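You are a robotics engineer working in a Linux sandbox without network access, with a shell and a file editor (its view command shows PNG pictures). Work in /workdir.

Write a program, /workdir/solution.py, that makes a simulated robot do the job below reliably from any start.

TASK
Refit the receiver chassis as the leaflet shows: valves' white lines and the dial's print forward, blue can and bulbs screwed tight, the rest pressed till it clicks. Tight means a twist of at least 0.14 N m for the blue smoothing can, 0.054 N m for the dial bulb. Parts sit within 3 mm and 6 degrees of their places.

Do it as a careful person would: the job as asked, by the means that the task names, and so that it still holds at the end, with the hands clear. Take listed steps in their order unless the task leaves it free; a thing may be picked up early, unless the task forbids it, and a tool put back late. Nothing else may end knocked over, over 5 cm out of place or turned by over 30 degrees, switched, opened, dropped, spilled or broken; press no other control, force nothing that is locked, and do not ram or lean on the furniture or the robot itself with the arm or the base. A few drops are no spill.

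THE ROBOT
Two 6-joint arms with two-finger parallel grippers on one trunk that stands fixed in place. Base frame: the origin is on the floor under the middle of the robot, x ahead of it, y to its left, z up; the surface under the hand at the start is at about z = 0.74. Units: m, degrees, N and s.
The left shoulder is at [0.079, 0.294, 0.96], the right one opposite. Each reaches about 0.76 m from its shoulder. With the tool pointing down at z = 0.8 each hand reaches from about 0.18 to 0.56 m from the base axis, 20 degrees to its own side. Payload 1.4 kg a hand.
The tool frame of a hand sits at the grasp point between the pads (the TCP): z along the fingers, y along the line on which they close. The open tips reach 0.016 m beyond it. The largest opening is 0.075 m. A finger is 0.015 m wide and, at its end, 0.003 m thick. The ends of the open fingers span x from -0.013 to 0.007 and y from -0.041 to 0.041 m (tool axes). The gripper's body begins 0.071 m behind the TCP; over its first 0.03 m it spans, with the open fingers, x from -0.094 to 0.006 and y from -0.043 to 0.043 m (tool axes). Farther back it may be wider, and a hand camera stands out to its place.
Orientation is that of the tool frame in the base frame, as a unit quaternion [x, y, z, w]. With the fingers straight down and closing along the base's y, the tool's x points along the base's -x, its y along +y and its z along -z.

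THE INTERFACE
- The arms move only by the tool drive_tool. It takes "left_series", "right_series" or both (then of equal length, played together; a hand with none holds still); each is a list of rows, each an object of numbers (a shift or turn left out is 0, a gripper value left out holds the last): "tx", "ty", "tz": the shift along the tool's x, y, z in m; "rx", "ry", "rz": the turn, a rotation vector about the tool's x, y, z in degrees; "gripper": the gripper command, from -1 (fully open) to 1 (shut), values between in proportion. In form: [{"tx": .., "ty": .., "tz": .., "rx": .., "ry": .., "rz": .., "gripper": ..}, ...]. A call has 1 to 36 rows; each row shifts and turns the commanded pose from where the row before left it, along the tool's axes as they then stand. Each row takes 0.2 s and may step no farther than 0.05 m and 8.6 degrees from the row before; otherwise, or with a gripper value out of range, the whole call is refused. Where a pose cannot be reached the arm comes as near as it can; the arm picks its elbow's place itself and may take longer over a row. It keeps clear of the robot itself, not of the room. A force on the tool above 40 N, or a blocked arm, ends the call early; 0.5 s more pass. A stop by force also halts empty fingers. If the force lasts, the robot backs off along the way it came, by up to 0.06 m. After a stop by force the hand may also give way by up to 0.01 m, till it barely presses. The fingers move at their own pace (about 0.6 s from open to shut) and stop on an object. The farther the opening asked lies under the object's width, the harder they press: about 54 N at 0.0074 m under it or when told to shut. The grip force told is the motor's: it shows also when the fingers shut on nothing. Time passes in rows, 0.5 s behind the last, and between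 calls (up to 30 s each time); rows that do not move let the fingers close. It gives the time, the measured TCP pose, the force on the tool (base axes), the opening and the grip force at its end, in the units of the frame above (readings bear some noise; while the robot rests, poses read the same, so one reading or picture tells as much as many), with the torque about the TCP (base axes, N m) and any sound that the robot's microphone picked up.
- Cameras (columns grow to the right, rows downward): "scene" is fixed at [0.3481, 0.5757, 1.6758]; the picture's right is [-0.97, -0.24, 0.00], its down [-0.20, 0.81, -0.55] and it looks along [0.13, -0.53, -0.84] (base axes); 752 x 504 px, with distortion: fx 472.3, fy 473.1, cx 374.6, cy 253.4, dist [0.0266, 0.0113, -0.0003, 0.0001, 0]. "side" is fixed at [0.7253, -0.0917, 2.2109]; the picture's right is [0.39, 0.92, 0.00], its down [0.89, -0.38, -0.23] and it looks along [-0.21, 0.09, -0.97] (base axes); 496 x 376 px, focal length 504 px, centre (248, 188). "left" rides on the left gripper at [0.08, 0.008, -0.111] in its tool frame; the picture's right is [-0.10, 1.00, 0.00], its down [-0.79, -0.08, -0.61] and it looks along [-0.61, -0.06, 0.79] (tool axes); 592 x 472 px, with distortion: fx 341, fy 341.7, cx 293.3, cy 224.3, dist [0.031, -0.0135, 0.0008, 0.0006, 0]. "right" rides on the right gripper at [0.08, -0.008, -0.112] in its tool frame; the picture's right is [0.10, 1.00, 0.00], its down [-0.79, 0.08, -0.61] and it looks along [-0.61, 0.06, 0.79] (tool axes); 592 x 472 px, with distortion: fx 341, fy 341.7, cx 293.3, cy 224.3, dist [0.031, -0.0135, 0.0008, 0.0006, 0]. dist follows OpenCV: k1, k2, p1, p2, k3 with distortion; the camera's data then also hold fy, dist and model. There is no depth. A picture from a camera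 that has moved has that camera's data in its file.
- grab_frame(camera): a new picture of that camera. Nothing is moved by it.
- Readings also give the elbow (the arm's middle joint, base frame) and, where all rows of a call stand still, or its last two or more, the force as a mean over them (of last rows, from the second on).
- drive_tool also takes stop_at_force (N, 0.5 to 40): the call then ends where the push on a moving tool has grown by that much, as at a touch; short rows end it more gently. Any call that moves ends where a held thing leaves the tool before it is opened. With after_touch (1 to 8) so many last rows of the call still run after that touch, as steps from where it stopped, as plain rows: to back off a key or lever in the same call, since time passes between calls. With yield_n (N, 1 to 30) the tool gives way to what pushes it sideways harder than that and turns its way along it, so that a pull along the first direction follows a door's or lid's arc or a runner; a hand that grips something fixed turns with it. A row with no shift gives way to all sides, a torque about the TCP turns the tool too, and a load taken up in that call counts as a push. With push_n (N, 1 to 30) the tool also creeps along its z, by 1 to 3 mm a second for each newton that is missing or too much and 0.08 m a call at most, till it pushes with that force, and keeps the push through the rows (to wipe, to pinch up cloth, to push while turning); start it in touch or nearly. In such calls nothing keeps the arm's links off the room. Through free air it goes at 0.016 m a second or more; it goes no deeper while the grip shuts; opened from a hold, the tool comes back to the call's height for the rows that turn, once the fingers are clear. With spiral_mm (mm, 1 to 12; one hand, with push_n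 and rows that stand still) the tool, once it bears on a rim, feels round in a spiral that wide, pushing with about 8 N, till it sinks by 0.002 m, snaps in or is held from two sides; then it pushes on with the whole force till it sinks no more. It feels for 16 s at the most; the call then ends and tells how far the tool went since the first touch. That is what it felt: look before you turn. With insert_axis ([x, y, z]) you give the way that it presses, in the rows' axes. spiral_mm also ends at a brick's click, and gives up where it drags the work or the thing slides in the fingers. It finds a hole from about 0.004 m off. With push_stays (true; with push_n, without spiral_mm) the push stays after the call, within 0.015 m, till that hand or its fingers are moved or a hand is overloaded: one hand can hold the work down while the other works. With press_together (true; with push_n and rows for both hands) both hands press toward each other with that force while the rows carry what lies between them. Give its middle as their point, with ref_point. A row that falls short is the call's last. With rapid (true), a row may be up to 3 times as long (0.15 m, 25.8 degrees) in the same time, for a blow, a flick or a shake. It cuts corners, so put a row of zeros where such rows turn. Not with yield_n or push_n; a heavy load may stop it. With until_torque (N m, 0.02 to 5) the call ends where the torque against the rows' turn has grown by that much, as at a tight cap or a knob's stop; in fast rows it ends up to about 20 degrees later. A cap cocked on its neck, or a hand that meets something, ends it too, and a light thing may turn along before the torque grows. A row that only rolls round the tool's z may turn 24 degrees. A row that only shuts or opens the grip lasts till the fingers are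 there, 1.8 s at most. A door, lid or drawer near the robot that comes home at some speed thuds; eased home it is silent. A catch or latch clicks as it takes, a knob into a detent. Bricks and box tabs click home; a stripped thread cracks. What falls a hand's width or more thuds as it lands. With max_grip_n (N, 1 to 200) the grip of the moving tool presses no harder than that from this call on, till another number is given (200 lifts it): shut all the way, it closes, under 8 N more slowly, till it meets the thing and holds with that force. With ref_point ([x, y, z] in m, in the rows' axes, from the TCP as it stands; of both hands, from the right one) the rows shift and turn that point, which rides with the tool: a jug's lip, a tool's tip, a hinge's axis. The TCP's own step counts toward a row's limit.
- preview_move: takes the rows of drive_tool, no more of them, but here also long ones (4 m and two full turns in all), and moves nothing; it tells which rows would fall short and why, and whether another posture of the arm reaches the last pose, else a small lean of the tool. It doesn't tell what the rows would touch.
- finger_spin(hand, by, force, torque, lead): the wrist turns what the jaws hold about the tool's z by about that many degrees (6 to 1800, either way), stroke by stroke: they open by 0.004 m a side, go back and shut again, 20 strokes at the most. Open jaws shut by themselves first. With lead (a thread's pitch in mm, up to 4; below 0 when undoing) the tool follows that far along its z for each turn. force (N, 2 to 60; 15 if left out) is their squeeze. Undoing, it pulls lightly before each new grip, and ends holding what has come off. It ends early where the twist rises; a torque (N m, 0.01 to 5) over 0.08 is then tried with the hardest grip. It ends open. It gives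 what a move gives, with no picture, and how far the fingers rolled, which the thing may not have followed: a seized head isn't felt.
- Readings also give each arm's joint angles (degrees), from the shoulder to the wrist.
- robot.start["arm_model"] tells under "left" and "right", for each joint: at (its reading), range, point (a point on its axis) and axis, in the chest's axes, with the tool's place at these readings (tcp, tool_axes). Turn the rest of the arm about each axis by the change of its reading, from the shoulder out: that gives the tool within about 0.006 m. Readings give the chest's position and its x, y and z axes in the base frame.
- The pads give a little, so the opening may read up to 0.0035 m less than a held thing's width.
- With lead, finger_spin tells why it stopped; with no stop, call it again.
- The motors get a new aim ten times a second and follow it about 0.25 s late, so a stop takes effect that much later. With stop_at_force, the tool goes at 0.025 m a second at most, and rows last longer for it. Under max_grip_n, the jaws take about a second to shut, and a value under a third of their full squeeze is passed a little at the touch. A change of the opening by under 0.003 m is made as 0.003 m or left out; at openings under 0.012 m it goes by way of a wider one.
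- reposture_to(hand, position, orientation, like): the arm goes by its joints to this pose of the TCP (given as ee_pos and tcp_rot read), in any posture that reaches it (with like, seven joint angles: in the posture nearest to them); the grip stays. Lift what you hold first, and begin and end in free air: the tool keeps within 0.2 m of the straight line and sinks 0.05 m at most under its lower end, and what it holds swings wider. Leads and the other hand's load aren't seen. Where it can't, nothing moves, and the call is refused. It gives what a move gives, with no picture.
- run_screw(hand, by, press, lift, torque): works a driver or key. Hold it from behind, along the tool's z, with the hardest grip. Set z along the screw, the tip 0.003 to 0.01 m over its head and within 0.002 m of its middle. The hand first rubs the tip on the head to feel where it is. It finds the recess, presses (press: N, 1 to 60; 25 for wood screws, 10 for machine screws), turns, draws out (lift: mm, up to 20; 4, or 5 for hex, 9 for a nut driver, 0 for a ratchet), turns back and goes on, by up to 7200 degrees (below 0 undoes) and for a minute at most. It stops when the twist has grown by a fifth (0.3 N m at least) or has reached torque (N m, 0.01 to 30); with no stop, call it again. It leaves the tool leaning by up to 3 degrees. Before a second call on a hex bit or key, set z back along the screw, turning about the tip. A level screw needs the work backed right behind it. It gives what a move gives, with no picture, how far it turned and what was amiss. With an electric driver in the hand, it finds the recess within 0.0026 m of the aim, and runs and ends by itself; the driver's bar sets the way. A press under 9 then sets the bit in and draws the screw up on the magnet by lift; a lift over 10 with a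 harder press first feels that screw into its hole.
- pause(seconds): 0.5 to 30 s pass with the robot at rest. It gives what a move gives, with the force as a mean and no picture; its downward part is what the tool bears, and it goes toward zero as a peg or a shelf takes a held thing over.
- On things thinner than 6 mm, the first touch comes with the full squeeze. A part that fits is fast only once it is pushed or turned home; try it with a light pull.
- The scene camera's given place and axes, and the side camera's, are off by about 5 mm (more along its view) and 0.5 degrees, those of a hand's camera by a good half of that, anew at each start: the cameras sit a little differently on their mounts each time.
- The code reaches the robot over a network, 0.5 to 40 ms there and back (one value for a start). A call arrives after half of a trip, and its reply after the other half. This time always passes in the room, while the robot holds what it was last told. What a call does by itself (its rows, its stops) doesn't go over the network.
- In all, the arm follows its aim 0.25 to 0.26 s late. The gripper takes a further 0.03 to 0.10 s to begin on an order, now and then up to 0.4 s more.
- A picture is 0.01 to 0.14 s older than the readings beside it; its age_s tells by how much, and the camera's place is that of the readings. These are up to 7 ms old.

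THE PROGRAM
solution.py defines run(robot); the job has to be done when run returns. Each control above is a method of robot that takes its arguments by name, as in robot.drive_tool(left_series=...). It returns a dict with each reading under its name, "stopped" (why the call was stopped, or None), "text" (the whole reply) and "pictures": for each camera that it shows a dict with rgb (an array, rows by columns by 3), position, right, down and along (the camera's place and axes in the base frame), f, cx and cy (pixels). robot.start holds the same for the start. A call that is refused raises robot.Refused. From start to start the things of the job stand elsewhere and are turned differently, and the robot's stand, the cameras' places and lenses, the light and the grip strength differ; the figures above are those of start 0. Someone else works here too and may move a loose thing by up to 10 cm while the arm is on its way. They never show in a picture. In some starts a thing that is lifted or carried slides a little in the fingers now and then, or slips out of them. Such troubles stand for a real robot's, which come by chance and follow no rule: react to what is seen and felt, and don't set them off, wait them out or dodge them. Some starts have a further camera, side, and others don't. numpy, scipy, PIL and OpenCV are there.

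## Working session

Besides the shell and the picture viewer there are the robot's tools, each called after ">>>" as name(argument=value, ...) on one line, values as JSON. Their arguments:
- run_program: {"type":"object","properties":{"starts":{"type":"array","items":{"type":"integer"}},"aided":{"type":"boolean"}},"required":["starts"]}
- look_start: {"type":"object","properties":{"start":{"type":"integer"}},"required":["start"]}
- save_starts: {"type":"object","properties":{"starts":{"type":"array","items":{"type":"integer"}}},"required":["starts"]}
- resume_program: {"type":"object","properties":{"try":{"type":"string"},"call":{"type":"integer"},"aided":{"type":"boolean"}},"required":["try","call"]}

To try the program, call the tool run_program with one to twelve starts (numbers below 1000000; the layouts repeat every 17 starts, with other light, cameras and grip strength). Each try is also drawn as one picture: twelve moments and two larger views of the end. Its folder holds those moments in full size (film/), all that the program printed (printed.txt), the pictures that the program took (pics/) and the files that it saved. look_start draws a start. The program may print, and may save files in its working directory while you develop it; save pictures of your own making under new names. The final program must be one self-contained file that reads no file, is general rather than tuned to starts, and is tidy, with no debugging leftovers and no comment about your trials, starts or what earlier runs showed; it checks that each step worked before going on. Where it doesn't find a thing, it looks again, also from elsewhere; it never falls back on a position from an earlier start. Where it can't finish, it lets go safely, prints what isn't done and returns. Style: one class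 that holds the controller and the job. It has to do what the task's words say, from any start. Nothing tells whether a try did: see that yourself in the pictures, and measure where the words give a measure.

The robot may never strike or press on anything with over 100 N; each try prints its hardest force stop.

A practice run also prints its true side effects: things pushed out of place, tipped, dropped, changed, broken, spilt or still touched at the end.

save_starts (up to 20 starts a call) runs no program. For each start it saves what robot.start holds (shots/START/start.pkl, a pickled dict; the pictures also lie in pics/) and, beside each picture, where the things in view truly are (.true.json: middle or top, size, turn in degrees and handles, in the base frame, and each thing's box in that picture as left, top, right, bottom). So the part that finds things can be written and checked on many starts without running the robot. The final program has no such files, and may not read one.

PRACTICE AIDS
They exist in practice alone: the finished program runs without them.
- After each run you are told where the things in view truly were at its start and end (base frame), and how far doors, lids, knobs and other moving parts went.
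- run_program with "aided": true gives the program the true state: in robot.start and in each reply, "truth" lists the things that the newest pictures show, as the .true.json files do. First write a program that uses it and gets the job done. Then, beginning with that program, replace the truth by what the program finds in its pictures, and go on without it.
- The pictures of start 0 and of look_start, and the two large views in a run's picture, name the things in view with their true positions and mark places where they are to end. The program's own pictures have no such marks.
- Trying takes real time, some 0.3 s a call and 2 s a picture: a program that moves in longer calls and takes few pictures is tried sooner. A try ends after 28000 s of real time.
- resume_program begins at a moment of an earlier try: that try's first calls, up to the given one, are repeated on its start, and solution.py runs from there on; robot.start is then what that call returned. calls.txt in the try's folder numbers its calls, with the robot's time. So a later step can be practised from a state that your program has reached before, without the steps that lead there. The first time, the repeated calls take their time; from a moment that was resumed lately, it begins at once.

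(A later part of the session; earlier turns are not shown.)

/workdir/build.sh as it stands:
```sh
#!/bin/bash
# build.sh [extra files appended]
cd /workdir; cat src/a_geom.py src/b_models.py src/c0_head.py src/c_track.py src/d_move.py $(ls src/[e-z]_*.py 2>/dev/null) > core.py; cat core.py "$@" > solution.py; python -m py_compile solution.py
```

```bash
cd /workdir && cat src/h_work.py src/j_job.py; cat dev.py x1.py xfull.py xdrop.py
```

```text
    # ------------------------------------------------------------ taking a part

    def expect(self, view, name):
        """Insist that a thing shows where the picture should show it, or else what it stands in."""
        parent = self.nodes[name].parent
        if view.seen.get(name, view.seen.get(parent, 1)) < 0.2:
            self.missed.add(parent or name)
            if name in PARTS and name not in FIXTURES and view.seen.get(parent, 0 if parent else 1) > 0.4:
                self.astray.add(name)
            raise Trouble(f"the {name} is not where it was")
        return view

    def check_around(self, view, name):
        """Before going down among things: the one wanted is there, and no other has been moved."""
        for moved in self.expect(view, name).missing - self.missed:
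            self.missed.add(moved)
            raise Trouble(f"the {moved} is not where it was")
        return view

    def find_line(self, name):
        """Look at a standing valve from several sides till its white line shows."""
        hand = self.nearer_hand(self.pose(name))
        for swing in (0, 50, -50, 90, -90):
            if name in self.unread and tilt_of(self.pose(name)) < 25:
                self.park(other_than(hand))
                self.read_line(self.expect(self.face(hand, self.middle(name), swing), name), name)

    def approach(self, name, grasp):
        """Bring the open fingers down around a part."""
        spec, hand = PARTS[name], grasp.hand
        hold = level((0, 0, 0), grasp.skew) @ grasp.hold
        above = self.pose(name) @ hold
        self.park(other_than(hand))
        self.travel(hand, shifted(above, UP * max(0.045, TABLE_Z + 0.11 - above[2, 3])), spec.opening)
        self.check_around(self.look(hand), name)
        for allowed in (1.2, 1.6, 2, 3, 4):
            self.move(hand, self.pose(name) @ hold)
            self.expect(self.look(hand), name)
            if apart(self.pose(hand + " hand"), self.pose(name) @ hold)[0] < allowed * (2 - grasp.pad / 10):
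                return
        raise Trouble(f"the fingers do not get to the {name}")

    def grip(self, name, hand, force=200):
        spec = PARTS[name]
        self.set_gap(hand, 0, force)
        self.add(name, hand + " hand", inv(self.pose(hand + " hand")) @ self.pose(name), self.shape_of(name))
        local = self.nodes[name].local
        local[1, 3] -= carry(local, UP * self.pivot(name)[2, 3])[1]
        self.loosen(name, (1, 0.7, 1, 1.5, 1.5, 2.5 * spec.keyed), self.pivot(name))
        self.arms[hand].holds = name
        self.check_grip(hand)

    def check_grip(self, hand):
        arm = self.arms[hand]
        if arm.holds and arm.gap < 0.55 * PARTS[arm.holds].width * MM:
            name, arm.holds = arm.holds, None
            self.add(name, None, self.pose(name), PARTS[name].shape)
            self.astray.add(name)
            raise Trouble(f"the {name} is not in the fingers")

    def pick(self, name, grasp):
        """Take a part up from where it stands."""
        hand, rack = grasp.hand, self.nodes[name].parent
        self.approach(name, grasp)
        self.grasp, grasp.rack, grasp.origin = grasp, rack, self.nodes[name].local
        if rack in RACKS:  # skew jaws turn the rack a little as they shut
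            self.nodes[rack].local = self.nodes[rack].local @ level((0, 0, 0), grasp.skew)
        self.grip(name, hand)
        if rack in RACKS:
            self.loosen(rack, np.array([1.5, 1.5, 0, 0, 0, 1]) * (1 + abs(grasp.skew) / 6))
        rise = 0.028 + PARTS[name].over * MM * (self.height_of(name) > DECK - 10)
        self.move(hand, shifted(self.pose(hand + " hand"), UP * rise), step=0.005)
        view = self.look(hand)
        if "valve" in name:
            self.read_line(view, name)

    def set_down(self, name, hand, parent, local):
        """Put the held part down gently, in a rack or on the mat, and draw back."""
        arm = self.arms[hand]
        for go, height in ((self.travel, 0.04), (self.move, 0.012), (self.move, 0.004)):
            go(hand, self.carrying(name, shifted(self.pose(parent) @ local, UP * height)))
            self.look(hand)
        fall = self.middle(name)[2] - carry(self.pose(parent) @ local, middle_of(PARTS[name].shape))[2]
        self.drive(hand, shaken(arm, straight(arm.aim, shifted(arm.aim, -UP * (fall + 0.004)), 0.002)))
        self.add(name, parent, local, self.shape_of(name), (3, 3, 1, 1, 1, 2))
        arm.holds = None
        self.set_gap(hand, PARTS[name].opening)
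        self.move(hand, shifted(self.pose(hand + " hand"), UP * 0.05))
        if self.look(hand).seen.get(name, 1) < 0.2 or tilt_of(local) > 25:  # it may have toppled or rolled
            self.astray.add(name)

    def release(self, name, grasp):
        """Open the fingers on a part that stands in its place on the chassis."""
        spec, height = PARTS[name], max(self.height_of(name), PARTS[name].seat[2])
        self.add(name, "chassis", inv(self.pose("chassis")) @ self.seat(name, grasp.yaw, height), spec.shape,
                 (0.5, 0.5, 1.5, 1, 1, 2 * spec.keyed))
        self.arms[grasp.hand].holds = self.entered = None
        self.set_gap(grasp.hand, spec.opening)

    def leave(self, name, grasp):
        """Let go of a part in its place, draw back and see that it stands there."""
        self.release(name, grasp)
        self.loosen("chassis", (0.3, 0.3, 0, 0, 0, 0.1))
        self.move(grasp.hand, shifted(self.pose(grasp.hand + " hand"), UP * 0.03))
        self.expect(self.look(grasp.hand), name)

    # ------------------------------------------------------------ fitting a part

    def carrying(self, name, pose):
        """The hand's pose that puts the held part at this pose."""
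        return pose @ inv(self.nodes[name].local)

    def off_seat(self, name):
        """Where a part's foot is against its place, in mm along the chassis' axes."""
        return carry(inv(self.seat(name)), self.pose(name)[:3, 3]) / MM

    def height_of(self, name):
        return PARTS[name].seat[2] + self.off_seat(name)[2]

    def second_look(self, name, grasp):
        """Let the other hand's camera tell what the holding hand's own cannot: how far off the part is."""
        other = other_than(grasp.hand)
        self.loosen(name, (1.5, 0, 1.5, 0, 2.5, 0), self.pivot(name))
        self.check_around(self.face(other, carry(self.pose(name), UP * 0.01), 15 if other == "left" else -15), "chassis")
        self.park(other)

    def line_up(self, name, grasp, height, aside=(0, 0), slack=1):
        """Bring the held part's foot over its place, at this height."""
        for allowed in (0.7, 0.9, 1.2, 1.5, 2):
            self.move(grasp.hand, self.carrying(name, self.seat(name, 0, height) @ level(np.r_[aside, 0] * MM, grasp.yaw)))
            self.expect(self.look(grasp.hand), "chassis")
            if length(self.off_seat(name)[:2] - aside) < allowed * slack:
                break

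    def pushes(self, name, hand, base, forces, ahead=0):
        """The aims that make the hand, standing at the motor pose base, push its part
        straight down, along a line so many mm ahead of the part's axis."""
        point = carry(base @ self.nodes[name].local @ self.pivot(name), (ahead * MM, 0, 0))
        return [loaded(self.arms[hand], base, -UP * force, point) for force in forces]

    def enter(self, name, grasp):
        """Carry the held part over and set it into its opening with a light push."""
        spec, hand = PARTS[name], grasp.hand
        arm, node, aside = self.arms[hand], self.nodes[name], np.zeros(2)
        self.travel(hand, self.carrying(name, self.seat(name, grasp.yaw, spec.rim + spec.over + 22)))
        view = self.check_around(self.look(hand), "chassis")
        if "chassis" not in view.seen or spec.shape is DIAL or apart(node.local, inv(grasp.hold))[0] > 5:
            self.second_look(name, grasp)
        if spec.over:
            self.line_up(name, grasp, spec.rim + spec.over - 8, slack=3)
        self.sounds = ""
        for attempt in range(6):
            self.line_up(name, grasp, spec.rim + 5, aside, 3 if spec.over else 1)
            base = shifted(arm.aim, -UP * (self.height_of(name) - max(spec.rest, spec.rim - 9)) * MM)
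            self.drive(hand, straight(arm.aim, base, 0.002) + [base] + shaken(arm, self.pushes(name, hand, base, (0.5, 1, 2))))
            held, self.entered = node.local, name
            self.loosen(name, (0.5, 0, 1, 0, 2.5, 0), self.pivot(name))
            self.expect(self.look(hand), "chassis")
            sunk = spec.rim - self.height_of(name) > np.clip(0.4 * (spec.rim - spec.rest), 1.4, 3)
            if "snap" in self.sounds or (sunk and length(self.off_seat(name)[:2]) < 6):
                node.local = held
                return
            aside, self.entered = np.clip(aside - 0.6 * self.off_seat(name)[:2], -3, 3), None
            if attempt % 2:
                self.move(hand, self.carrying(name, self.seat(name, grasp.yaw, spec.rim + 15)))
                self.second_look(name, grasp)
        raise Trouble(f"the {name} does not go into its place")

    def press(self, name, grasp, peaks):
        """Push the held part straight down, in ever firmer strokes; True once it is home."""
        spec, hand = PARTS[name], grasp.hand
        base = self.aim_for(hand, self.carrying(name, self.seat(name, grasp.yaw)))
        push = partial(self.pushes, name, hand, eased(self.arms[hand], base, (base @ self.nodes[name].local)[:3, 3], 1))
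        for peak in peaks:
            rocking = np.array([0, -1, -1, 0, 1, 1, 0]) * (peak - 18) / 2.5 if peak > 25 else np.zeros(3)
            self.drive(hand, push(np.arange(3, peak, 3)) + [push([peak], ahead)[0] for ahead in rocking]
                       + push(np.r_[np.arange(peak, 0, -3.5), 0.5]))
            if "snap" in self.sounds:
                return True
            if not spec.clicks:
                self.expect(self.look(hand), "chassis")
                if self.off_seat(name)[2] < 1.5:
                    return True
        return False

    def screw(self, name):
        """Turn a part in, stroke by stroke, till the twist has grown by well over what counts as tight."""
        spec, grasp = PARTS[name], self.plan_turning(name)
        hand, twists = grasp.hand, [0.05]
        self.nodes[name].local[:3, :3] = np.eye(3)
        self.approach(name, grasp)
        for turned in np.arange(0, 1800, grasp.sweep):
            self.grasp, self.entered = grasp, name
            self.grip(name, hand, SCREW_GRIP)
            height = np.clip(self.height_of(name), spec.seat[2], spec.rest)
            down = height < spec.seat[2] + 2 or turned > 900
            yaws = np.linspace(0, -grasp.sweep, int(grasp.sweep / 6) + 2)
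            way = [self.pushes(name, hand, self.aim_for(hand, self.carrying(name, self.seat(name, yaw, height))), [2])[0]
                   for yaw in yaws]
            for piece in np.array_split(way, len(way) // 6 if down else 1):
                self.drive(hand, [*piece, piece[-1], piece[-1]])
                twists.append(self.reply[hand + "_ft_torque"][2])
                if down and twists[-1] - min(np.median(twists), 0.12) > 1.7 * spec.twist + 0.05:
                    return grasp
            self.release(name, grasp)
            way = [self.aim_for(hand, self.seat(name, yaw, height - 0.6) @ grasp.hold) for yaw in yaws[::-1]]
            self.settle(hand, way[-1:], before=way[:-1])
            self.expect(self.look(hand), name)
            if apart(self.pose(hand + " hand"), self.pose(name) @ grasp.hold)[0] > 2:
                self.move(hand, self.pose(name) @ grasp.hold)
        self.threaded.discard(name)
        raise Trouble(f"the {name} does not get tight")

    # ------------------------------------------------------------ the job

    def fetch(self, name):
        """Find a part and take it in a hold that suits its place, if need be by way of the mat."""
        if not self.known("chassis"):
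            raise Trouble("the chassis is nowhere to be seen")
        for _ in range(6):
            if name in self.astray or not self.known(name):
                self.hunt(name)
            self.find_line(name)
            if name not in self.unread:
                grasp = self.plan_fitting(name)
                if grasp.ease > (-0.3 if PARTS[name].shape is DIAL else 0.1):
                    return self.pick(name, grasp)
            grasp = self.plan_changing(name)
            self.pick(name, grasp)
            self.set_down(name, grasp.hand, None, grasp.goal)
        raise Trouble(f"the {name} cannot be brought into a fitting hold")

    def press_home(self, name, grasp):
        """Press a part till it clicks, if need be with a new grip that lets it straighten itself."""
        if self.press(name, grasp, (14, 20, 25, 29)):
            return grasp
        self.release(name, grasp)
        self.move(grasp.hand, self.pose(name) @ grasp.hold)
        self.look(grasp.hand)
        self.grip(name, grasp.hand)
        self.entered = name
        if self.press(name, grasp, (25, 29, 33)):
            return grasp
        if name == SCREENS[0]:  # the screens look alike, but each fits only its own valve
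            self.seats.update(zip(SCREENS, [self.seats[screen] for screen in SCREENS[::-1]]))
        raise Trouble(f"the {name} does not click home")

    def refit(self, name):
        """Take a part on from wherever it is now till it is fast in its place."""
        spec = PARTS[name]
        if name not in self.threaded:
            if not any(arm.holds for arm in self.arms.values()):
                self.fetch(name)
            self.enter(name, self.grasp)
            if spec.twist:
                self.threaded.add(name)
                self.leave(name, self.grasp)
        grasp = self.screw(name) if spec.twist else self.press_home(name, self.grasp)
        self.done.add(name)
        self.leave(name, grasp)

    def draw_back(self):
        """Leave a part that stands in its opening there, and lift both hands clear of everything."""
        for hand, arm in self.arms.items():
            self.hold_still(hand)
            arm.droop, arm.doubt = np.zeros(6), 1.0
            with suppress(Trouble):
                if arm.holds and self.entered:
                    self.release(arm.holds, self.grasp)
                pose = self.pose(hand + " hand")
                lowest = carry(pose, self.carried_points(hand, arm.gap))[:, 2].min()
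                if lowest < TABLE_Z + 0.14:
                    self.move(hand, shifted(pose, UP * (TABLE_Z + 0.15 - lowest)), step=0.008)
        self.entered = None

    def see_through(self, name):
        """Carry out one step of the leaflet, taking stock afresh after each mishap; True if it is done."""
        self.missed, mishaps = set(), Counter()
        while sum(mishaps.values()) < 8 and 3 not in mishaps.values():
            try:
                if mishaps or not self.known("chassis"):
                    self.survey(self.missed)
                if name not in self.done:
                    self.refit(name)
                break
            except (Trouble, self.robot.Refused) as trouble:
                print(f"At the {name}: {trouble}.")
                mishaps[str(trouble)] += 1
                self.draw_back()
        return name in self.done

    def run(self):
        finished = all(self.see_through(name) for name in PARTS)
        for hand, arm in self.arms.items():
            with suppress(Trouble, self.robot.Refused):
                if arm.holds:
                    self.set_down(arm.holds, hand, self.grasp.rack, self.grasp.origin)
                self.park(hand)
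        print("The chassis is refitted." if finished else
              "Not done: " + ", ".join(name for name in PARTS if name not in self.done) + ".")
# development harness: logging, overlays, checkpoints.  exec'd after the sources.
import os,pickle,time,traceback,re
np.set_printoptions(precision=2,suppress=True,linewidth=200)
U6=np.repeat([MM,DEG],3)
def fm(x,n=1): return '['+' '.join(f'{v:.{n}f}' for v in np.ravel(x))+']'
def log(*a):
    with open('log.txt','a') as f: print(*a,file=f)
def diff(A,B): return fm(np.r_[(A[:3,3]-B[:3,3])*1000,rotvec(A[:3,:3]@B[:3,:3].T)/DEG])
STD=('stops so far','hardest press of base, trunk or arm so far','stopped','text','time','pictures','truth','chest position','chest axes','taken')
class Spy:
    def __init__(s,r): s.r=r; s.start=r.start; s.Refused=r.Refused; s.n=0; s.truth=r.start.get('truth'); s.pic=None; s.stops=[]
    def __getattr__(s,k):
        def f(**kw):
            if time.time()-T0>LIMIT: log('TIME UP'); raise SystemExit
            try: r=getattr(s.r,k)(**kw)
            except s.Refused as e: log('REFUSED',k,e); raise
            s.n+=1
            if k!='grab_frame' and (r.get('stopped') or 'out of reach' in r['text']): s.stops.append(' '.join(l for l in r['text'].split('\n') if 'stop' in l or 'reach' in l or 'heard' in l))
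            if k=='grab_frame': s.truth=r.get('truth'); s.pic=r['pictures'][kw['camera']]
            return r
        return f
def overlay(t,v,names=None,sc=1.5):
    im=cv2.resize((255*(np.clip(v.image[:,:,::-1],0,255)/255)**.75).astype(np.uint8),None,fx=sc,fy=sc,interpolation=cv2.INTER_CUBIC)
    ed=t.edges_of(v,names or [n for n,x in t.nodes.items() if len(x.shape)],spacing=4)
    if ed:
        off,sure=match_edges(v,ed,ed.pixels,3)
        for p,o,s in zip(ed.pixels,off,sure):
            cv2.circle(im,tuple(np.round(((p+.5)*sc-.5)*16).astype(int)),12,(0,255,0) if s>0 and abs(o)<1 else (255,0,255),-1,cv2.LINE_AA,4)
    return im[::-1,::-1].copy() if v.camera.startswith(HANDS) else im
class Dev(ChassisRefit):
    def __init__(s,robot,run=None,n=0):
        os.makedirs('my',exist_ok=True); s.lastview=None
        if run: s.robot=Spy(robot); s.resume(run,n)
        else: super().__init__(Spy(robot))
    def state(s):
        d={k:v for k,v in vars(s).items() if k not in('robot','lastview')}
        d['nodes']={n:Data(**{**vars(x),'shape':shape_key(x.shape)}) for n,x in s.nodes.items()}
        return d
    def restore(s,f):
        d=pickle.load(open(f,'rb')); d=d.get('state',d)
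        for x in d['nodes'].values(): x.shape=all_shapes()[x.shape] if isinstance(x.shape,str) else x.shape
        vars(s).update(d)
    def mark(s,tag):
        s.flush(); pickle.dump(s.state(),open(f'my/ck{s.robot.n}.pkl','wb')); log(f'=== {tag} (call {s.robot.n})')
    def resume(s,run,n):
        s.restore(f'/workdir/runs/{run}/my/ck{n}.pkl'); s.robot.n=n
    def flush(s):
        if s.lastview is not None:
            n,v=s.lastview; s.lastview=None
            if OVERLAYS: cv2.imwrite(f'my/o{n:03d}.jpg',overlay(s,v),[1,88])
    def drive(s,h,aims,gap=None,**o):
        s.flush(); a=s.arms[h]; n0=len(s.robot.stops)
        try: return super().drive(h,aims,gap,**o)
        finally:
          for t in s.robot.stops[n0:]: log('STOP',t)
          s.logdrive(h,aims)
    def logdrive(s,h,aims):
        r=s.reply; a=s.arms[h]
        ex={k:v for k,v in r.items() if k not in STD and not k.startswith(('left_','right_')) and 'allow a turn' not in k and 'stopped' not in k}
        log(f"{s.robot.n} {r['time']:.0f}s",h[0],len(aims),fm(a.read[:3,3]*1000),'err','z%.1f'%(a.read[2,3]*1000),diff(a.read,aims[-1]),'F',fm(r[h+'_contact_force'],0),fm(r[h+'_ft_torque'],2),'gap',round(a.gap*1000,1),r[h+'_gripper_force'],r['stopped'] or '',ex or '')
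        with open('my/calls.pkl','ab') as f: pickle.dump(dict(n=s.robot.n,h=h,aim=aims[-1],read=a.read,joints=a.joints,F=r[h+'_contact_force'],M=r[h+'_ft_torque'],text=r['text']),f)
        return r
    def picture(s,c):
        s.flush(); v=super().picture(c); s.lastview=(s.robot.n,v)
        p=dict(s.robot.pic); p['rgb']=cv2.imencode('.png',p['rgb'])[1]
        pickle.dump(dict(state=s.state(),pic=p,cam=c,truth=s.robot.truth),open(f'my/p{s.robot.n:03d}.pkl','wb'))
        return v
    def fit(s,v,names,*a,**k):
        f=super().fit(v,names,*a,**k)
        if s.astray&set(names) and len(names)==1: return f
        if 'finger' not in names[0] or not f or f.score<.5: log(f'   fit p{s.robot.n}',names[0] if len(names)<3 else 'many',f and f'{f.score:.2f} n={f.count:.0f}',' '.join(f'{n}:{e:.2f}' for n,e in f.each.items() if e<.35) if f and len(names)>2 else '')
        return f
    def true(s,name):
        k=name.replace('first ','').replace('second ','').replace('blue can','blue'); X=s.pose(name)
        ts=[t for t in s.robot.truth or [] if k in t['name']]
        if not ts: return log('   true',name,'unseen')
        t=min(ts,key=lambda t:length(t['centre'][:2]-X[:2,3])); h=SIZE[k]
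        log('   true',name,fm(np.array(t['centre'])*1000,0),'foot/top',t['foot_top_z'],'yaw',t['yaw']+90,'tilt',t['tilt'],'| believed',fm(carry(X,(0,0,h*MM/2))*1000),f'yaw {yaw_of(X):.1f} tilt {tilt_of(X):.1f}',{k:v for k,v in t.items() if k not in('name','centre','size','yaw','tilt','foot_top_z','box')} or '')
    def from_truth(s,i):
        import json,glob
        T={}
        for f in glob.glob(f'/workdir/shots/{i%17}/pics/*.true.json'):
            for t in json.load(open(f))['things']: T[(t['name'],tuple(t['centre']))]=t
        X=lambda t:level(t['centre'][:2]+[t['foot_top_z'][0]],t['yaw']+90); W={}
        get=lambda k:sorted([t for t in T.values() if k in t['name']],key=lambda t:-t['centre'][1])
        for n in PARTS: W[n]=X(get(n.replace('first ','').replace('second ','').replace('blue can','blue'))[-1 if 'second' in n else 0])
        S=(1,1,0,0,0,.5)
        s.add('chassis',None,X(get('chassis')[0])@level((.011,0,0)),CHASSIS,S)
        s.add('valve tray',None,level(np.r_[(W['red valve'][:2,3]+W['grey valve'][:2,3])/2,.74],yaw_of(W['tuning drum'])),FIXTURES['valve tray'].shape,S)
        s.add('can tray',None,level(np.r_[(W['blue can'][:2,3]+W['voltage plug'][:2,3])/2,.74],yaw_of(W['blue can'])),FIXTURES['can tray'].shape,S)
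        s.add('dial stand',None,shifted(W['dial glass'],-.006*UP),STAND,S)
        for n,p in PARTS.items():
            par=None if 'screen' in n else 'dial stand' if 'dial' in n else 'valve tray' if p.hand=='left' else 'can tray'
            s.add(n,par,inv(s.pose(par))@W[n],p.shape,(.6,.6,0,0,0,0))
SIZE={'gold valve':82,'red valve':82,'screen':62,'coil can':66,'black valve':86,'glass valve':92,'grey valve':74,'blue':70,'tuning drum':24,'voltage plug':25,'bulb':31,'dial glass':56}
OVERLAYS=True; T0=time.time(); LIMIT=2400
def all_shapes():
    d={k:v for k,v in globals().items() if k.isupper() and isinstance(v,list) and v and isinstance(v[0],Data)}
    d.update({n:p.shape for n,p in {**FIXTURES,**PARTS}.items()}); d['TRAY']=d['can tray'][:1]; d.update({f'f{k}':v for k,v in FINGERS.items()}); return d
def shape_key(sh):
    for k,v in all_shapes().items():
        if v is sh: return k
    return sh
def seat_err(s,n,yaw=0): log('SEAT',n,fm(np.r_[s.off_seat(n),as_six(inv(s.seat(n,yaw))@s.pose(n))[3:]/DEG]))
def wrapm(name):
    def deco(f):
        g=getattr(Dev,name); setattr(Dev,name,lambda s,*a,**k:f(s,lambda:g(s,*a,**k),*a,**k))
    return deco
@wrapm('look')
def _(s,call,h,patient=True):
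    v=call()
    if not patient: log('IMPATIENT'); return v
    n=s.arms['left'].holds or s.arms['right'].holds; c=getattr(s,'cur',None)
    if n: log(f'      p{s.robot.n}{h[0]} off',fm(s.off_seat(n)[:2]),'h %.1f tilt %.1f'%(s.height_of(n),tilt_of(s.pose(n))),'ch %.2f held %.2f'%(v.seen.get('chassis',0),v.seen.get(n,0)))
    elif c: log(f'      p{s.robot.n}{h[0]} {c} %.2f'%v.seen.get(c,0),'in hand',fm(carry(inv(s.pose(h+' hand'))@s.pose(c),UP*PARTS[c].grip*MM)*1000))
    if n: s.true(n)
    return v
for _n in ('plan_fitting','plan_changing','plan_turning'):
    @wrapm(_n)
    def _(s,call,n,_n=_n):
        g=s.g=call(); log('PLAN',n,_n[5:],*descr(g)); return g
def descr(g):
    if not hasattr(g,'hold'): return ['none']
    H=g.hold; lean=np.arctan2(-H[2,0],-H[2,2])/DEG
    return [g.hand,'lean %.0f turn %.0f'%(lean,wrap(heading_of(H[:,1])-90)),'yaw',g.yaw,'skew',g.skew,'sweep',getattr(g,'sweep',0),'ease %.2f'%getattr(g,'ease',g.worth)]+([fm(g.goal[:3,3]*1000,0),'tilt %.0f to %.0f'%(tilt_of(g.goal),heading_of(g.goal[:,2]))] if hasattr(g,'goal') else [])
def gs(g): return '%.2f %s t%.0f/%.0f'%(g.worth,fm(g.middle*1000,0),tilt_of(g.pose),heading_of(g.pose[:,2]))
_pd=pinned_down
def pinned_down(v,sh,m):
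    g=_pd(v,sh,m); log('PINNED',fm(m*1000,0),gs(g)); return g
@wrapm('seek')
def _(s,call,v,n,places,*a):
    r=call(); log('SEEK',n,v.camera,r,fm(s.pose(n)[:2,3]*1000,0),'%.1f'%yaw_of(s.pose(n))); return r
@wrapm('read_line')
def _(s,call,v,n):
    r=call(); log('LINE',n,n not in s.unread,'%.1f'%yaw_of(s.pose(n)),[t['yaw']+90 for t in s.robot.truth or [] if t['name']==n]); return r
for _n in ('enter','press','screw','hunt','set_down'):
    @wrapm(_n)
    def _(s,call,n,*a,_n=_n,**k):
        s.cur=n; s.mark(_n+' '+n); return call()
@wrapm('leave')
def _(s,call,n,g):
    try: return call()
    finally: log('LEFT',n,s.sounds); seat_err(s,n,g.yaw); s.true(n)
@wrapm('hunt')
def _(s,call,n):
    call(); s.true(n)

@wrapm('draw_back')
def _(s,call):
    log('TROUBLE',traceback.format_exc().strip().split('\n')[-1]); s.mark('draw_back'); return call()
@wrapm('fetch')
def _(s,call,n):
    s.cur=n; s.mark('fetch '+n); return call()
def run(robot):
    s=Dev(robot)
    try: s.run(); s.picture('scene')
    except Exception: log(traceback.format_exc()); print(traceback.format_exc()[-400:])
    s.flush()

import random
DROP=[n for n in PARTS if 'dial' not in n and 'drum' not in n]
@wrapm('enter')
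def _(s,call,n,g):
    s.armed=n in DROP
    if s.armed: DROP.remove(n)
    return call()
@wrapm('drive')
def _(s,call,h,aims,gap=None,**o):
    if not getattr(s,'armed',0): return call()
    s.armed=False; n=s.arms[h].holds; k=1+int(random.uniform(.05,.55)*(len(aims)-7)); s.drive(h,aims[:k]); log('INJECT',n,k,len(aims),fm(s.pose(n)[:3,3]*1000,0))
    s.set_gap(h,PARTS[n].opening); s.set_gap(h,0); log('NOT DROPPED')

@wrapm('draw_back')
def _(s,call):
    log('TROUBLE',traceback.format_exc().strip().split('\n')[-1]); s.mark('draw_back'); return call()
@wrapm('fetch')
def _(s,call,n):
    s.cur=n; s.mark('fetch '+n); return call()
_hg=Dev.hunting_grounds
Dev.hunting_grounds=lambda s,l: itertools.islice(_hg(s,l),4)
def run(robot):
    s=Dev(robot); random.seed(int(robot.start['left_ee_pos'][0]*1e4))
    DROP[:]=random.sample(DROP,4); log('DROPS',DROP)
    try:
        for n in PARTS:
            if not DROP: break
            if 'dial' in n: continue
            if not s.see_through(n):
                print('FAILED',n)
                for h,a in s.arms.items():
                    if a.holds: s.set_down(a.holds,h,s.grasp.rack,s.grasp.origin)
    except Exception: log(traceback.format_exc()); print(traceback.format_exc()[-400:])
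    s.flush()
```

```bash
cd /workdir && cp -r src src_034 && ./build.sh src/zz_run.txt && awk 'length > 120 {c++} END {print c}' solution.py && python -m pyflakes solution.py 2>&1 | head; cat ed.py ev.sh sec.sh st.py tq.py
```

```text
16
python3.13: No module named pyflakes
def sub(f,a,b):
    f='/workdir/'+f; s=open(f).read(); assert s.count(a)==1,(f,a,s.count(a)); open(f,'w').write(s.replace(a,b))
def method(f,name,new):
    """replace a whole def (method or function) by new text"""
    import re
    f='/workdir/'+f; s=open(f).read()
    m=re.search(r'^( *)def '+name+r'\(',s,re.M); assert m,name
    ind=m.group(1); rest=s[m.end():]
    e=re.search(r'\n\n+(?= {0,%d}[^ \n])'%len(ind),rest)
    end=m.end()+(e.start() if e else len(rest.rstrip('\n')))
    open(f,'w').write(s[:m.start()]+new.strip('\n')+s[end:])
#!/bin/bash
# ev.sh run : the events of a log
awk '/^(PLAN|INJECT|PINNED|TROUBLE|LEFT|LINE|STOP)/{print n": "$0; if($1=="PINNED")p=1; next} /^   true/&&p{print; p=0} /^[0-9]+ [0-9]+s/{n=$1;p=0}' /workdir/runs/$1/log.txt | sed -E 's/foot.top \[[^]]*\] //; s/\| believed.*//; s/^   true [a-z ]*/   T /; s/(solution\.)?(Trouble|Halted): the//; s/hand out of reach, approached as far as the arm can//; s/ skew 0 sweep 0//' | cut -c1-${2:-130}
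#!/bin/bash
# sec.sh run "from pattern" "to pattern" [width] : part of a log, compact
f=$(ls -d /workdir/runs/$1)/log.txt
awk -v a="$2" -v b="$3" '$0~a{p=1} p{print} p&&$0~b{exit}' $f | grep -v "^   fit p" | sed -E 's/^([0-9]+) [0-9]+s ([lr] [0-9]+) \[[^]]*\] err/\1 \2/; s/foot.top \[[^]]*\] //; s/believed //; s/^   true [a-z ]*/   T /; s/^ +/ /; s/-0\.0+([] ])/0\1/g; s/([[ -])0\./\1./g; s/(yaw -?[0-9]+)\.[0-9]/\1/g' | cut -c1-${4:-170}
# st.py runs... : per part: looks while entering (believed off; belief error against truth), rest height, presses
import re,sys,glob,numpy as np
num=lambda s:np.array([float(x) for x in re.findall(r'-?\d+\.?\d*',s)])
for run in sys.argv[1:]:
  for d in sorted(glob.glob(f'/workdir/runs/{run}*')):
    print(d.split('/')[-1]); txt=open(d+'/log.txt').read()
    for sec in re.split('=== (?:pick|fetch) ',txt)[1:]:
        name=sec.split(' (call')[0]
        if '=== enter' not in sec or 'LEFT' not in sec: continue
        ent=re.split('=== (?:press|screw)',sec.split('=== enter')[-1])[0]
        rows=re.findall(r'off (\[.*?\]) h (\S+).*\n +true .*? (\[.*?\]) foot/top (\[.*?\]) .*believed (\[.*?\])',ent)
        fin=re.findall(r'LEFT.*\nSEAT.*\n +true .*? (\[.*?\]) foot/top .* tilt (\d+) \| believed (\[.*?\])',sec)
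        if not fin or not rows: continue
        o=num(fin[0][2])-num(fin[0][0]); e=np.array([num(r[4])-num(r[2])-o for r in rows])
        pr=len(re.findall(r'^\d+ \d+s ',re.split('=== (?:press|screw)',sec)[-1].split('LEFT')[0],re.M))-2
        print(f'  {name:15s} err {np.round(e.mean(0),1)} rest {num(rows[-1][3])[0]*1000-740:.0f}/{rows[-1][1]} n{pr} tilt{fin[0][1]} |',' '.join('%.1f,%.1f,%.0f'%(*num(r[0]),float(r[1])) for r in rows))
# tq.py run : twist readings while screwing, with true yaw
import re,sys,glob
for d in sorted(glob.glob(f'/workdir/runs/{sys.argv[1]}*')):
    txt=open(d+'/log.txt').read()
    for m in re.finditer(r'true [a-z ]*\[[^\n]*?yaw (-?\d+)[^\n]*\n=== screw (\w+ \w+)(.*?)LEFT[^\n]*\n[^\n]*\n([^\n]*)',txt,re.S):
        tq=[l.split(']')[3].split()[-1] for l in m[3].split('\n') if re.match(r'\d+ \d+s [lr] (?!1 )',l) and float(l.split('gap')[1].split()[1])>10]
        y=re.search(r'foot/top \[(\S+),.*?yaw (-?\d+)',m[4])
        print(d.split('_')[-1],m[2],re.search(r'sweep (\d+)',m[3])[1],'yaw',m[1],'->',y and (y[2],y[1]),' '.join(t.replace('0.','.') for t in tq[-12:]))
```

>>> run_program(starts=[100,101])

```text
start 100: the program ran to its end; ended at 1174 s after 540 calls; force stops 0; side effects: none; picture: runs/035_start100/film.png
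truly, at the start (base frame, m): receiver chassis middle [0.578, -0.005, 0.784], turned -83.0 degrees; black dial glass middle [0.503, -0.397, 0.774], turned -145.0 degrees; red valve middle [0.489, 0.223, 0.787], turned -63.0 degrees; gold valve middle [0.425, 0.221, 0.787], turned -123.0 degrees; grey valve middle [0.486, 0.289, 0.783], turned -78.0 degrees; glass valve middle [0.55, 0.292, 0.792], turned -103.0 degrees; black valve middle [0.553, 0.226, 0.789], turned -48.0 degrees; cream tuning drum middle [0.422, 0.287, 0.758], turned -88.0 degrees; copper coil can middle [0.639, -0.235, 0.779], turned -92.0 degrees; silver valve screen middle [0.507, 0.394, 0.771], turned -67.0 degrees; copper coil can middle [0.637, -0.301, 0.779], turned -92.0 degrees; silver valve screen middle [0.636, 0.285, 0.771], turned -59.0 degrees; blue smoothing can middle [0.573, -0.299, 0.781], turned -92.0 degrees; green voltage plug middle [0.575, -0.233, 0.758], turned -92.0 degrees; dial bulb middle [0.511, -0.23, 0.761], turned -92.0 degrees; dial bulb middle [0.509, -0.296, 0.761], turned -92.0 degrees
truly, at the end (base frame, m): receiver chassis middle [0.579, -0.005, 0.784], turned -83.0 degrees; black dial glass middle [0.515, -0.013, 0.81], turned -83.0 degrees; red valve middle [0.631, 0.13, 0.823], turned -83.0 degrees; gold valve middle [0.646, 0.001, 0.823], turned -83.0 degrees; grey valve middle [0.571, 0.056, 0.819], turned -84.0 degrees; glass valve middle [0.579, -0.007, 0.828], turned -81.0 degrees; black valve middle [0.586, -0.071, 0.825], turned -83.0 degrees; cream tuning drum middle [0.564, 0.122, 0.823], turned -121.0 degrees; copper coil can middle [0.639, 0.065, 0.816], turned -84.0 degrees; silver valve screen middle [0.631, 0.13, 0.813], turned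 -90.0 degrees; copper coil can middle [0.654, -0.064, 0.816], turned -69.0 degrees; silver valve screen middle [0.646, 0.001, 0.813], turned -62.0 degrees; blue smoothing can middle [0.594, -0.134, 0.818], turned -76.0 degrees; green voltage plug middle [0.534, -0.154, 0.796], turned -61.0 degrees; dial bulb middle [0.505, 0.089, 0.812], turned -61.0 degrees; dial bulb middle [0.529, -0.114, 0.812], turned -68.0 degrees
The chassis is refitted.

start 101: the program ran to its end; ended at 1152 s after 525 calls; force stops 1, the hardest at 40 N; side effects: none; picture: runs/035_start101/film.png
truly, at the start (base frame, m): receiver chassis middle [0.559, 0.004, 0.784], turned -90.0 degrees; black dial glass middle [0.613, -0.404, 0.774], turned -154.0 degrees; red valve middle [0.493, 0.227, 0.787], turned -63.0 degrees; gold valve middle [0.429, 0.224, 0.787], turned -123.0 degrees; grey valve middle [0.49, 0.293, 0.783], turned -78.0 degrees; glass valve middle [0.554, 0.295, 0.792], turned -103.0 degrees; black valve middle [0.557, 0.229, 0.789], turned -48.0 degrees; cream tuning drum middle [0.426, 0.29, 0.758], turned -88.0 degrees; copper coil can middle [0.536, -0.221, 0.779], turned -88.0 degrees; silver valve screen middle [0.425, 0.381, 0.771], turned -105.0 degrees; copper coil can middle [0.537, -0.287, 0.779], turned -88.0 degrees; silver valve screen middle [0.626, 0.404, 0.771], turned -59.0 degrees; blue smoothing can middle [0.473, -0.289, 0.781], turned -88.0 degrees; green voltage plug middle [0.472, -0.223, 0.758], turned -88.0 degrees; dial bulb middle [0.408, -0.225, 0.761], turned -88.0 degrees; dial bulb middle [0.41, -0.291, 0.761], turned -88.0 degrees
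truly, at the end (base frame, m): receiver chassis middle [0.559, 0.004, 0.784], turned -90.0 degrees; black dial glass middle [0.495, 0.005, 0.81], turned -90.0 degrees; red valve middle [0.627, 0.132, 0.823], turned -90.0 degrees; gold valve middle [0.627, 0.002, 0.823], turned -90.0 degrees; grey valve middle [0.559, 0.066, 0.819], turned -90.0 degrees; glass valve middle [0.559, 0.002, 0.828], turned -90.0 degrees; black valve middle [0.559, -0.062, 0.825], turned -90.0 degrees; cream tuning drum middle [0.559, 0.132, 0.823], turned -98.0 degrees; copper coil can middle [0.627, 0.067, 0.816], turned -60.0 degrees; silver valve screen middle [0.627, 0.132, 0.813], turned -135.0 degrees; copper coil can middle [0.627, -0.063, 0.816], turned -68.0 degrees; silver valve screen middle [0.627, 0.002, 0.813], turned -97.0 degrees; blue smoothing can middle [0.559, -0.126, 0.818], turned -75.0 degrees; green voltage plug middle [0.497, -0.137, 0.796], turned -91.0 degrees; dial bulb middle [0.497, 0.107, 0.812], turned -53.0 degrees; dial bulb middle [0.497, -0.097, 0.812], turned -68.0 degrees
The chassis is refitted.
```

```bash
cd /workdir && ls runs/035_start100 runs/035_start100/film | head -40; tail -3 runs/035_start100/calls.txt; cat runs/035_start100/printed.txt; du -sh runs; df -h . | tail -1
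```

```text
runs/035_start100:
calls.txt
film
film.png
pics
printed.txt
solution.py

runs/035_start100/film:
00_0s.png
01_46s.png
02_97s.png
03_128s.png
04_185s.png
05_268s.png
06_377s.png
07_541s.png
08_745s.png
09_882s.png
10_1038s.png
11_1174s.png
538 1168.6 s drive_tool
539 1168.6 s grab_frame
540 1174.3 s drive_tool
The chassis is refitted.
9.6G	runs
/dev/vda        252G   12G   71G  14% /
```

View /workdir/runs/035_start100/film.png

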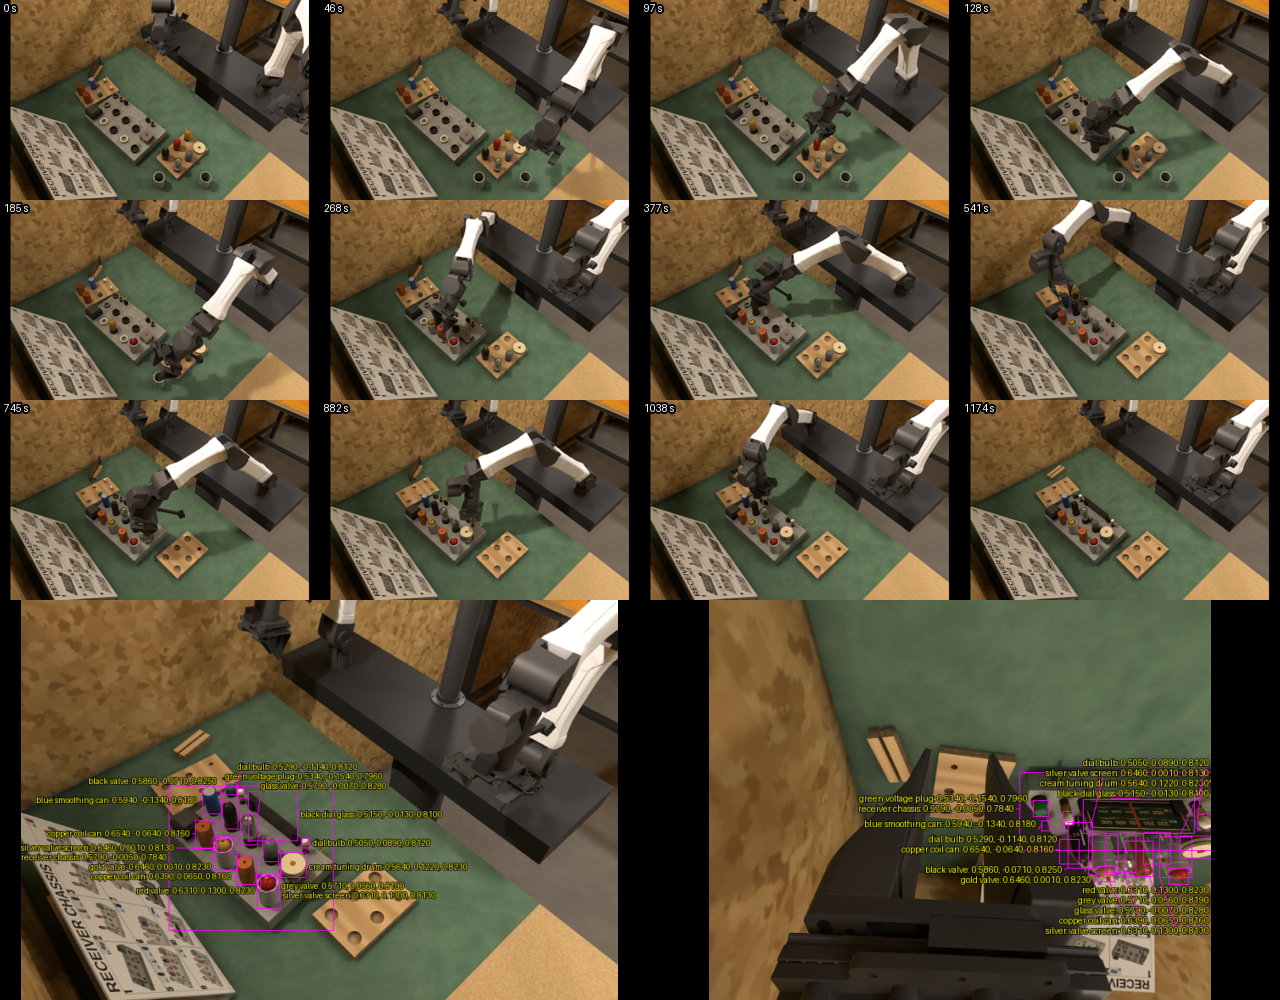

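```bash
cd /workdir && grep -l "not in the fingers" runs/*/log.txt | xargs -I{} sh -c 'echo {} $(grep -c INJECT {}) $(grep -c "not in the fingers" {})'; grep -n -B14 -m1 "not in the fingers" runs/030_start14/log.txt | cut -c1-200; cat t24.py t5.py t21.py; ls runs | tr '\n' ' '
```

```text
runs/021_start3/log.txt 0 1
runs/030_start14/log.txt 0 1
runs/034_start19/log.txt 3 3
runs/034_start21/log.txt 3 3
324-107 249s r 11 [531.0 -237.0 789.9] err z789.9 [-0.0 -0.7 -0.6 -0.4 -0.1 -0.2] F [-1 1 -1] [0.00 -0.01 -0.01] gap 46.9 0.1  
325-   fit p108 many 0.53 n=677 
326-      p108r first coil can 0.60 in hand [-3.7 1.2 4.1]
327-109 251s r 1 [531.1 -237.2 789.7] err z789.7 [0.3 -1.3 -0.6 -0.2 -0.1 0.0] F [0 -1 -0] [0.00 0.03 -0.03] gap 32.6 51.0  
328-110 254s r 12 [530.2 -236.6 816.1] err z816.1 [-1.1 -0.5 -2.4 -0.3 0.5 0.2] F [-0 -0 -0] [0.01 0.01 0.03] gap 32.6 51.1  
329-   fit p111 many 0.54 n=534 
330-   fit p111 first coil can 0.55 n=159 
331-   fit p111 first coil can 0.55 n=159 
332-   fit p111 first coil can 0.55 n=159 
333-      p111r off [-73.0 -303.0] h 32.1 tilt 0.2 ch 0.46 held 0.55 
334-   true first coil can [530 -237 805] foot/top [0.772, 0.838] yaw -1.0 tilt 1 | believed [537.4 -236.7 805.1] yaw -0.7 tilt 0.2 
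335-=== enter first coil can (call 111)
336-STOP stopped in row 5 (right hand): the held thing left the tool; the commanded pose is now the measured one
337-113 258s r 29 [531.4 -236.8 898.6] err z898.6 [-70.9 -301.5 34.1 -0.5 0.4 -23.7] F [1 0 0] [-0.03 0.02 0.02] gap 0.0 34.4  
338:TROUBLE <run_path>.Trouble: the first coil can is not in the fingers
from t21 import *
run=sys.argv[1]; R=pickle.load(open(f'runs/{run}/drops.pkl','rb')); rng=np.random.default_rng(0); out=[]
for r in R:
    name=r['name']; c=np.array(r['truth']['centre'])
    if 'dial' in name: continue
    sh=lambda n:PARTS[n].shape[:-2] if 'valve' in n else PARTS[n].shape
    show=lambda g:'%.2f %s t%.0f/%.0f'%(g.worth,fm((g.middle-c)*1000,0),tilt_of(g.pose),heading_of(g.pose[:,2]))
    V=[]
    for n in r['pics']: s,v=seen(run,n); V.append(s.study(v))
    s,v=load(run,r['scene']); S=s.study(v); shape=sh(name); t=time.time()
    f=np.r_[r['last'],.755]; g0=likeliest(V[:1],shape,[resting(shape,f,*p) for p in POSTURES],lattice((130,130,0),5))[0]
    y=.3 if c[1]>0 else -.24; f=np.r_[.52,y,.755]; g1=likeliest([S],shape,[resting(shape,f,*p) for p in POSTURES],lattice((320,abs(y)*1000+30,0),5))[0]
    g=pinned_down(V[1:],shape,c+.02); out.append((name,c,g.pose,g.middle))
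    print(name,r['truth']['tilt'],'| near',show(g0),'| far',show(g1),'| pin',show(g),'| false',*['%s %.2f'%(n.split()[-2 if 'valve' in n else -1],pinned_down(V[1:],sh(n),c+np.r_[rng.choice([-.08,.08],2),0]).worth) for n in rng.choice(['black valve','glass valve','grey valve','first screen','first bulb','tuning drum'],2,False)],'%.0fs'%(time.time()-t),flush=True)
pickle.dump(out,open(f'runs/{run}/poses.pkl','wb'))
exec(open('core.py').read()); exec(open('dev.py').read()); exec(open('x1.py').read())
import sys
def load(run,n):
    d=pickle.load(open(f'runs/{run}/my/p{n:03d}.pkl','rb'))
    s=Dev.__new__(Dev); s.restore(f'runs/{run}/my/p{n:03d}.pkl'); s.robot=Data(n=n,truth=d['truth']); s.lastview=None
    p=dict(d['pic']); p['rgb']=cv2.imdecode(p['rgb'],1); v=make_view(p,d['cam']); v.pic=p
    return s,v
if __name__=='__main__':
  for n in (13,15,17,19,21,25,28):
    s,v=load('007_start2',n); a=s.arms['left']
    goal=s.pose('chassis')@level(np.r_[PARTS['gold valve'].seat[:2],60]*MM,0)@inv(s.nodes['gold valve'].local)
    print(n,fm(a.read[:3,3]*1000),fm(a.joints),fm(solve_arm(a,a.read)[0]),'goal',fm(solve_arm(a,s.aim_for('left',goal))[0]),v.pic.get('age_s'))
from t5 import *
log=lambda *a:0
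def seen(run,n):
    s,v=load(run,n); s.picture=lambda c:v; s.robot.pause=None
    return s,s.look(v.camera.split()[0],False)
if __name__=='__main__':
 for run in sys.argv[2:]:
  for r in pickle.load(open(f'runs/{run}/drops.pkl','rb')):
    name=r['name']; k=int(sys.argv[1]); s,v=seen(run,r['pics'][k]); c=np.array(r['truth']['centre'])
    if 'valve' in name: s.unread.add(name)
    shape=s.shape_of(name); s.add(name,None,NOWHERE,shape); field=np.r_[r['last'] if k==0 else c[:2]+[.03,-.03],.755]; t=time.time()
    fs=s.sightings(v,name,[resting(shape,field,*p) for p in POSTURES],(35,35,15,5,5,5))
    print(r['pics'][k],name,r['truth']['tilt'],'d%.0f %.0fs'%(length(c[:2]-field[:2])*1000,time.time()-t),*['| %s t%.0f/%.0f %.2f/%.0f'%(fm((carry(f.pose,middle_of(shape))-c)*1000,0),tilt_of(f.pose),heading_of(f.pose[:,2]),f.score,f.count) for f in fs[:3]],flush=True)
002_start2 003_start2 004_start2 005_start2 006_start2 007_start2 008_start2 009_start2 010_start2 011_start2 012_start2 013_start2 014_start2 015_start2 016_start2 017_start2 018_start2 018_start8 019_start2 020_start8 021_start0 021_start1 021_start3 021_start4 022_start0 023_start1 024_start1 025_start10 025_start7 026_start10 026_start7 027_start10 027_start5 027_start6 027_start9 028_start5 029_start5 030_start11 030_start12 030_start13 030_start14 030_start9 031_start14 032_start15 032_start16 033_start18 034_start19 034_start21 035_start100 035_start101 
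```

```bash
cd /workdir && grep -n -B9 -m1 "not in the fingers" runs/021_start3/log.txt | cut -c1-200; ./ev.sh 030_start14 | tail -30; echo; ./ev.sh 034_start21 | grep -A30 INJECT | tail -32
```

```text
1082-=== screw first bulb (call 472)
1083-473 988s r 1 [541.6 84.4 834.3] err z834.3 [7.0 5.8 18.8 2.1 -2.2 0.3] F [-1 0 6] [0.01 -0.02 0.02] gap 13.5 26.1  
1084-474 989s r 10 [540.9 84.6 834.7] err z834.7 [8.1 2.0 10.8 10.0 -7.3 52.4] F [0 0 6] [0.03 0.03 0.02] gap 13.5 26.8  {'right hand out of reach, approached as far as the arm can': 'row 1 (row 1: th
1085-475 990s r 1 [533.5 74.7 815.5] err z815.5 [-7.4 -9.9 -19.2 -2.8 2.5 -0.2] F [-0 0 2] [-0.02 0.00 -0.01] gap 28.6 0.3  
1086-476 994s r 16 [538.9 72.5 803.5] err z803.5 [-8.4 -13.6 -28.6 -4.2 2.8 -0.4] F [0 1 1] [0.02 -0.01 0.04] gap 28.6 0.2  
1087-   fit p477 many 0.55 n=789 first bulb:0.23
1088-      p477r first bulb 0.23 in hand [-35.8 -5.8 0.8]
1089-478 998s r 9 [541.3 81.6 819.5] err z819.5 [-6.0 -4.4 -13.9 -1.5 2.2 -0.4] F [2 1 -1] [0.00 0.01 0.00] gap 28.4 0.0  
1090-479 999s r 1 [542.5 81.4 822.7] err z822.7 [-4.8 -4.6 -10.7 -1.4 2.1 -0.3] F [-1 -0 -1] [0.00 0.00 0.00] gap 0.0 0.1  
1091:TROUBLE the first bulb is not in the fingers
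14: LINE glass valve False -6.6 [-22.0]
14: LINE grey valve True 3.4 [3.0]
14: LINE black valve False -6.6 [33.0]
14: LINE red valve False -6.6 [18.0]
14: LINE gold valve True -42.6 [-42.0]
18: PLAN gold valve left lean 40 turn -22.5 yaw 0.0 ease 0.94
25: LINE gold valve True -41.0 [-42.0]
38: LEFT gold valve snap
40: LINE red valve True 19.3 [18.0]
40: PLAN red valve left lean 30 turn -22.5 yaw 0.0 ease 0.99
47: LINE red valve True 18.3 [18.0]
60: LEFT red valve snap
60: PLAN first screen left lean 35 turn -15.0 yaw -15.0 ease 1.00
82: LEFT first screen snap
82: PLAN second screen left lean 50 turn -30.0 yaw -37.5 ease 1.00
102: LEFT second screen snap
102: PLAN first coil can right lean 55 turn 7.5 yaw 22.5 ease 0.97
110: STOP stopped in row 5 (right hand): the held thing left the tool; the commanded pose is now the measured one
113: TROUBLE <run_path>. first coil can is not in the fingers
116: TROUBLE <run_path>. first coil can is nowhere to be seen
116: TROUBLE <run_path>. first coil can is nowhere to be seen
116: TROUBLE <run_path>. first coil can is nowhere to be seen
116: TROUBLE <run_path>. first coil can is nowhere to be seen
116: TROUBLE <run_path>. first coil can is nowhere to be seen

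422: PINNED [561 -187 781] 0.68 [569 -183 766] t63/-135
   T [569 -181 765] yaw 67.0 tilt 65 
422: PLAN second coil can fitting right lean -40 turn 150 yaw -247.5 ease 0.66
449: LEFT second coil can snap
452: LINE black valve True 38.1 [38.0]
452: PLAN black valve fitting left lean 35 turn -45 yaw 0.0 ease 0.99
461: LINE black valve True 37.3 [38.0]
476: LEFT black valve snap
478: LINE glass valve True -18.1 [-17.0]
478: PLAN glass valve fitting left lean 30 turn -8 yaw 0.0 ease 0.97
485: LINE glass valve True -16.7 [-17.0]
497: STOP heard: snap stops so far: 2, the hardest at 40 N stopped in row 8 (left hand): the force on the tool passed its limit at
501: LEFT glass valve snapsnap
501: PLAN grey valve fitting left lean 25 turn -45 yaw 0.0 ease 0.96
508: LINE grey valve True 8.5 [8.0]
510: INJECT grey valve 10 24 [543 155 858]
512: TROUBLE <run_path>. grey valve is not in the fingers
520: STOP left : row 5 (row 5: the arm would meet the robot's body; short by 0.02 m and 1.0 degrees) stops so far: 2, the hardest 
527: STOP left : row 5 (row 5: the arm would meet the robot's body; short by 0.016 m and 1.0 degrees) stops so far: 2, the hardest
546: PINNED [602 125 792] 0.13 [597 85 770] t93/135
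552: PINNED [597 85 770] 0.14 [599 85 770] t90/140
561: PINNED [325 -29 770] -0.22 [283 -20 787] t0/0
568: PINNED [290 181 770] -0.28 [238 225 794] t6/149
575: PINNED [234 -72 770] -0.16 [188 -30 818] t93/-87
581: PINNED [241 -121 791] -0.18 [191 -99 789] t5/90
588: PINNED [507 90 770] 0.09 [467 105 760] t90/100
594: PINNED [675 48 792] 0.09 [640 27 800] t90/-77
594: TROUBLE <run_path>. grey valve is nowhere to be seen
603: STOP left : row 5 (row 5: the arm would meet the robot's body; short by 0.023 m and 1.0 degrees) stops so far: 2, the hardest
610: STOP left : row 5 (row 5: the arm would meet the robot's body; short by 0.018 m and 1.0 degrees) stops so far: 2, the hardest
629: PINNED [603 144 792] 0.09 [577 144 764] t85/12
635: PINNED [648 149 770] 0.09 [635 112 760] t90/-94
```

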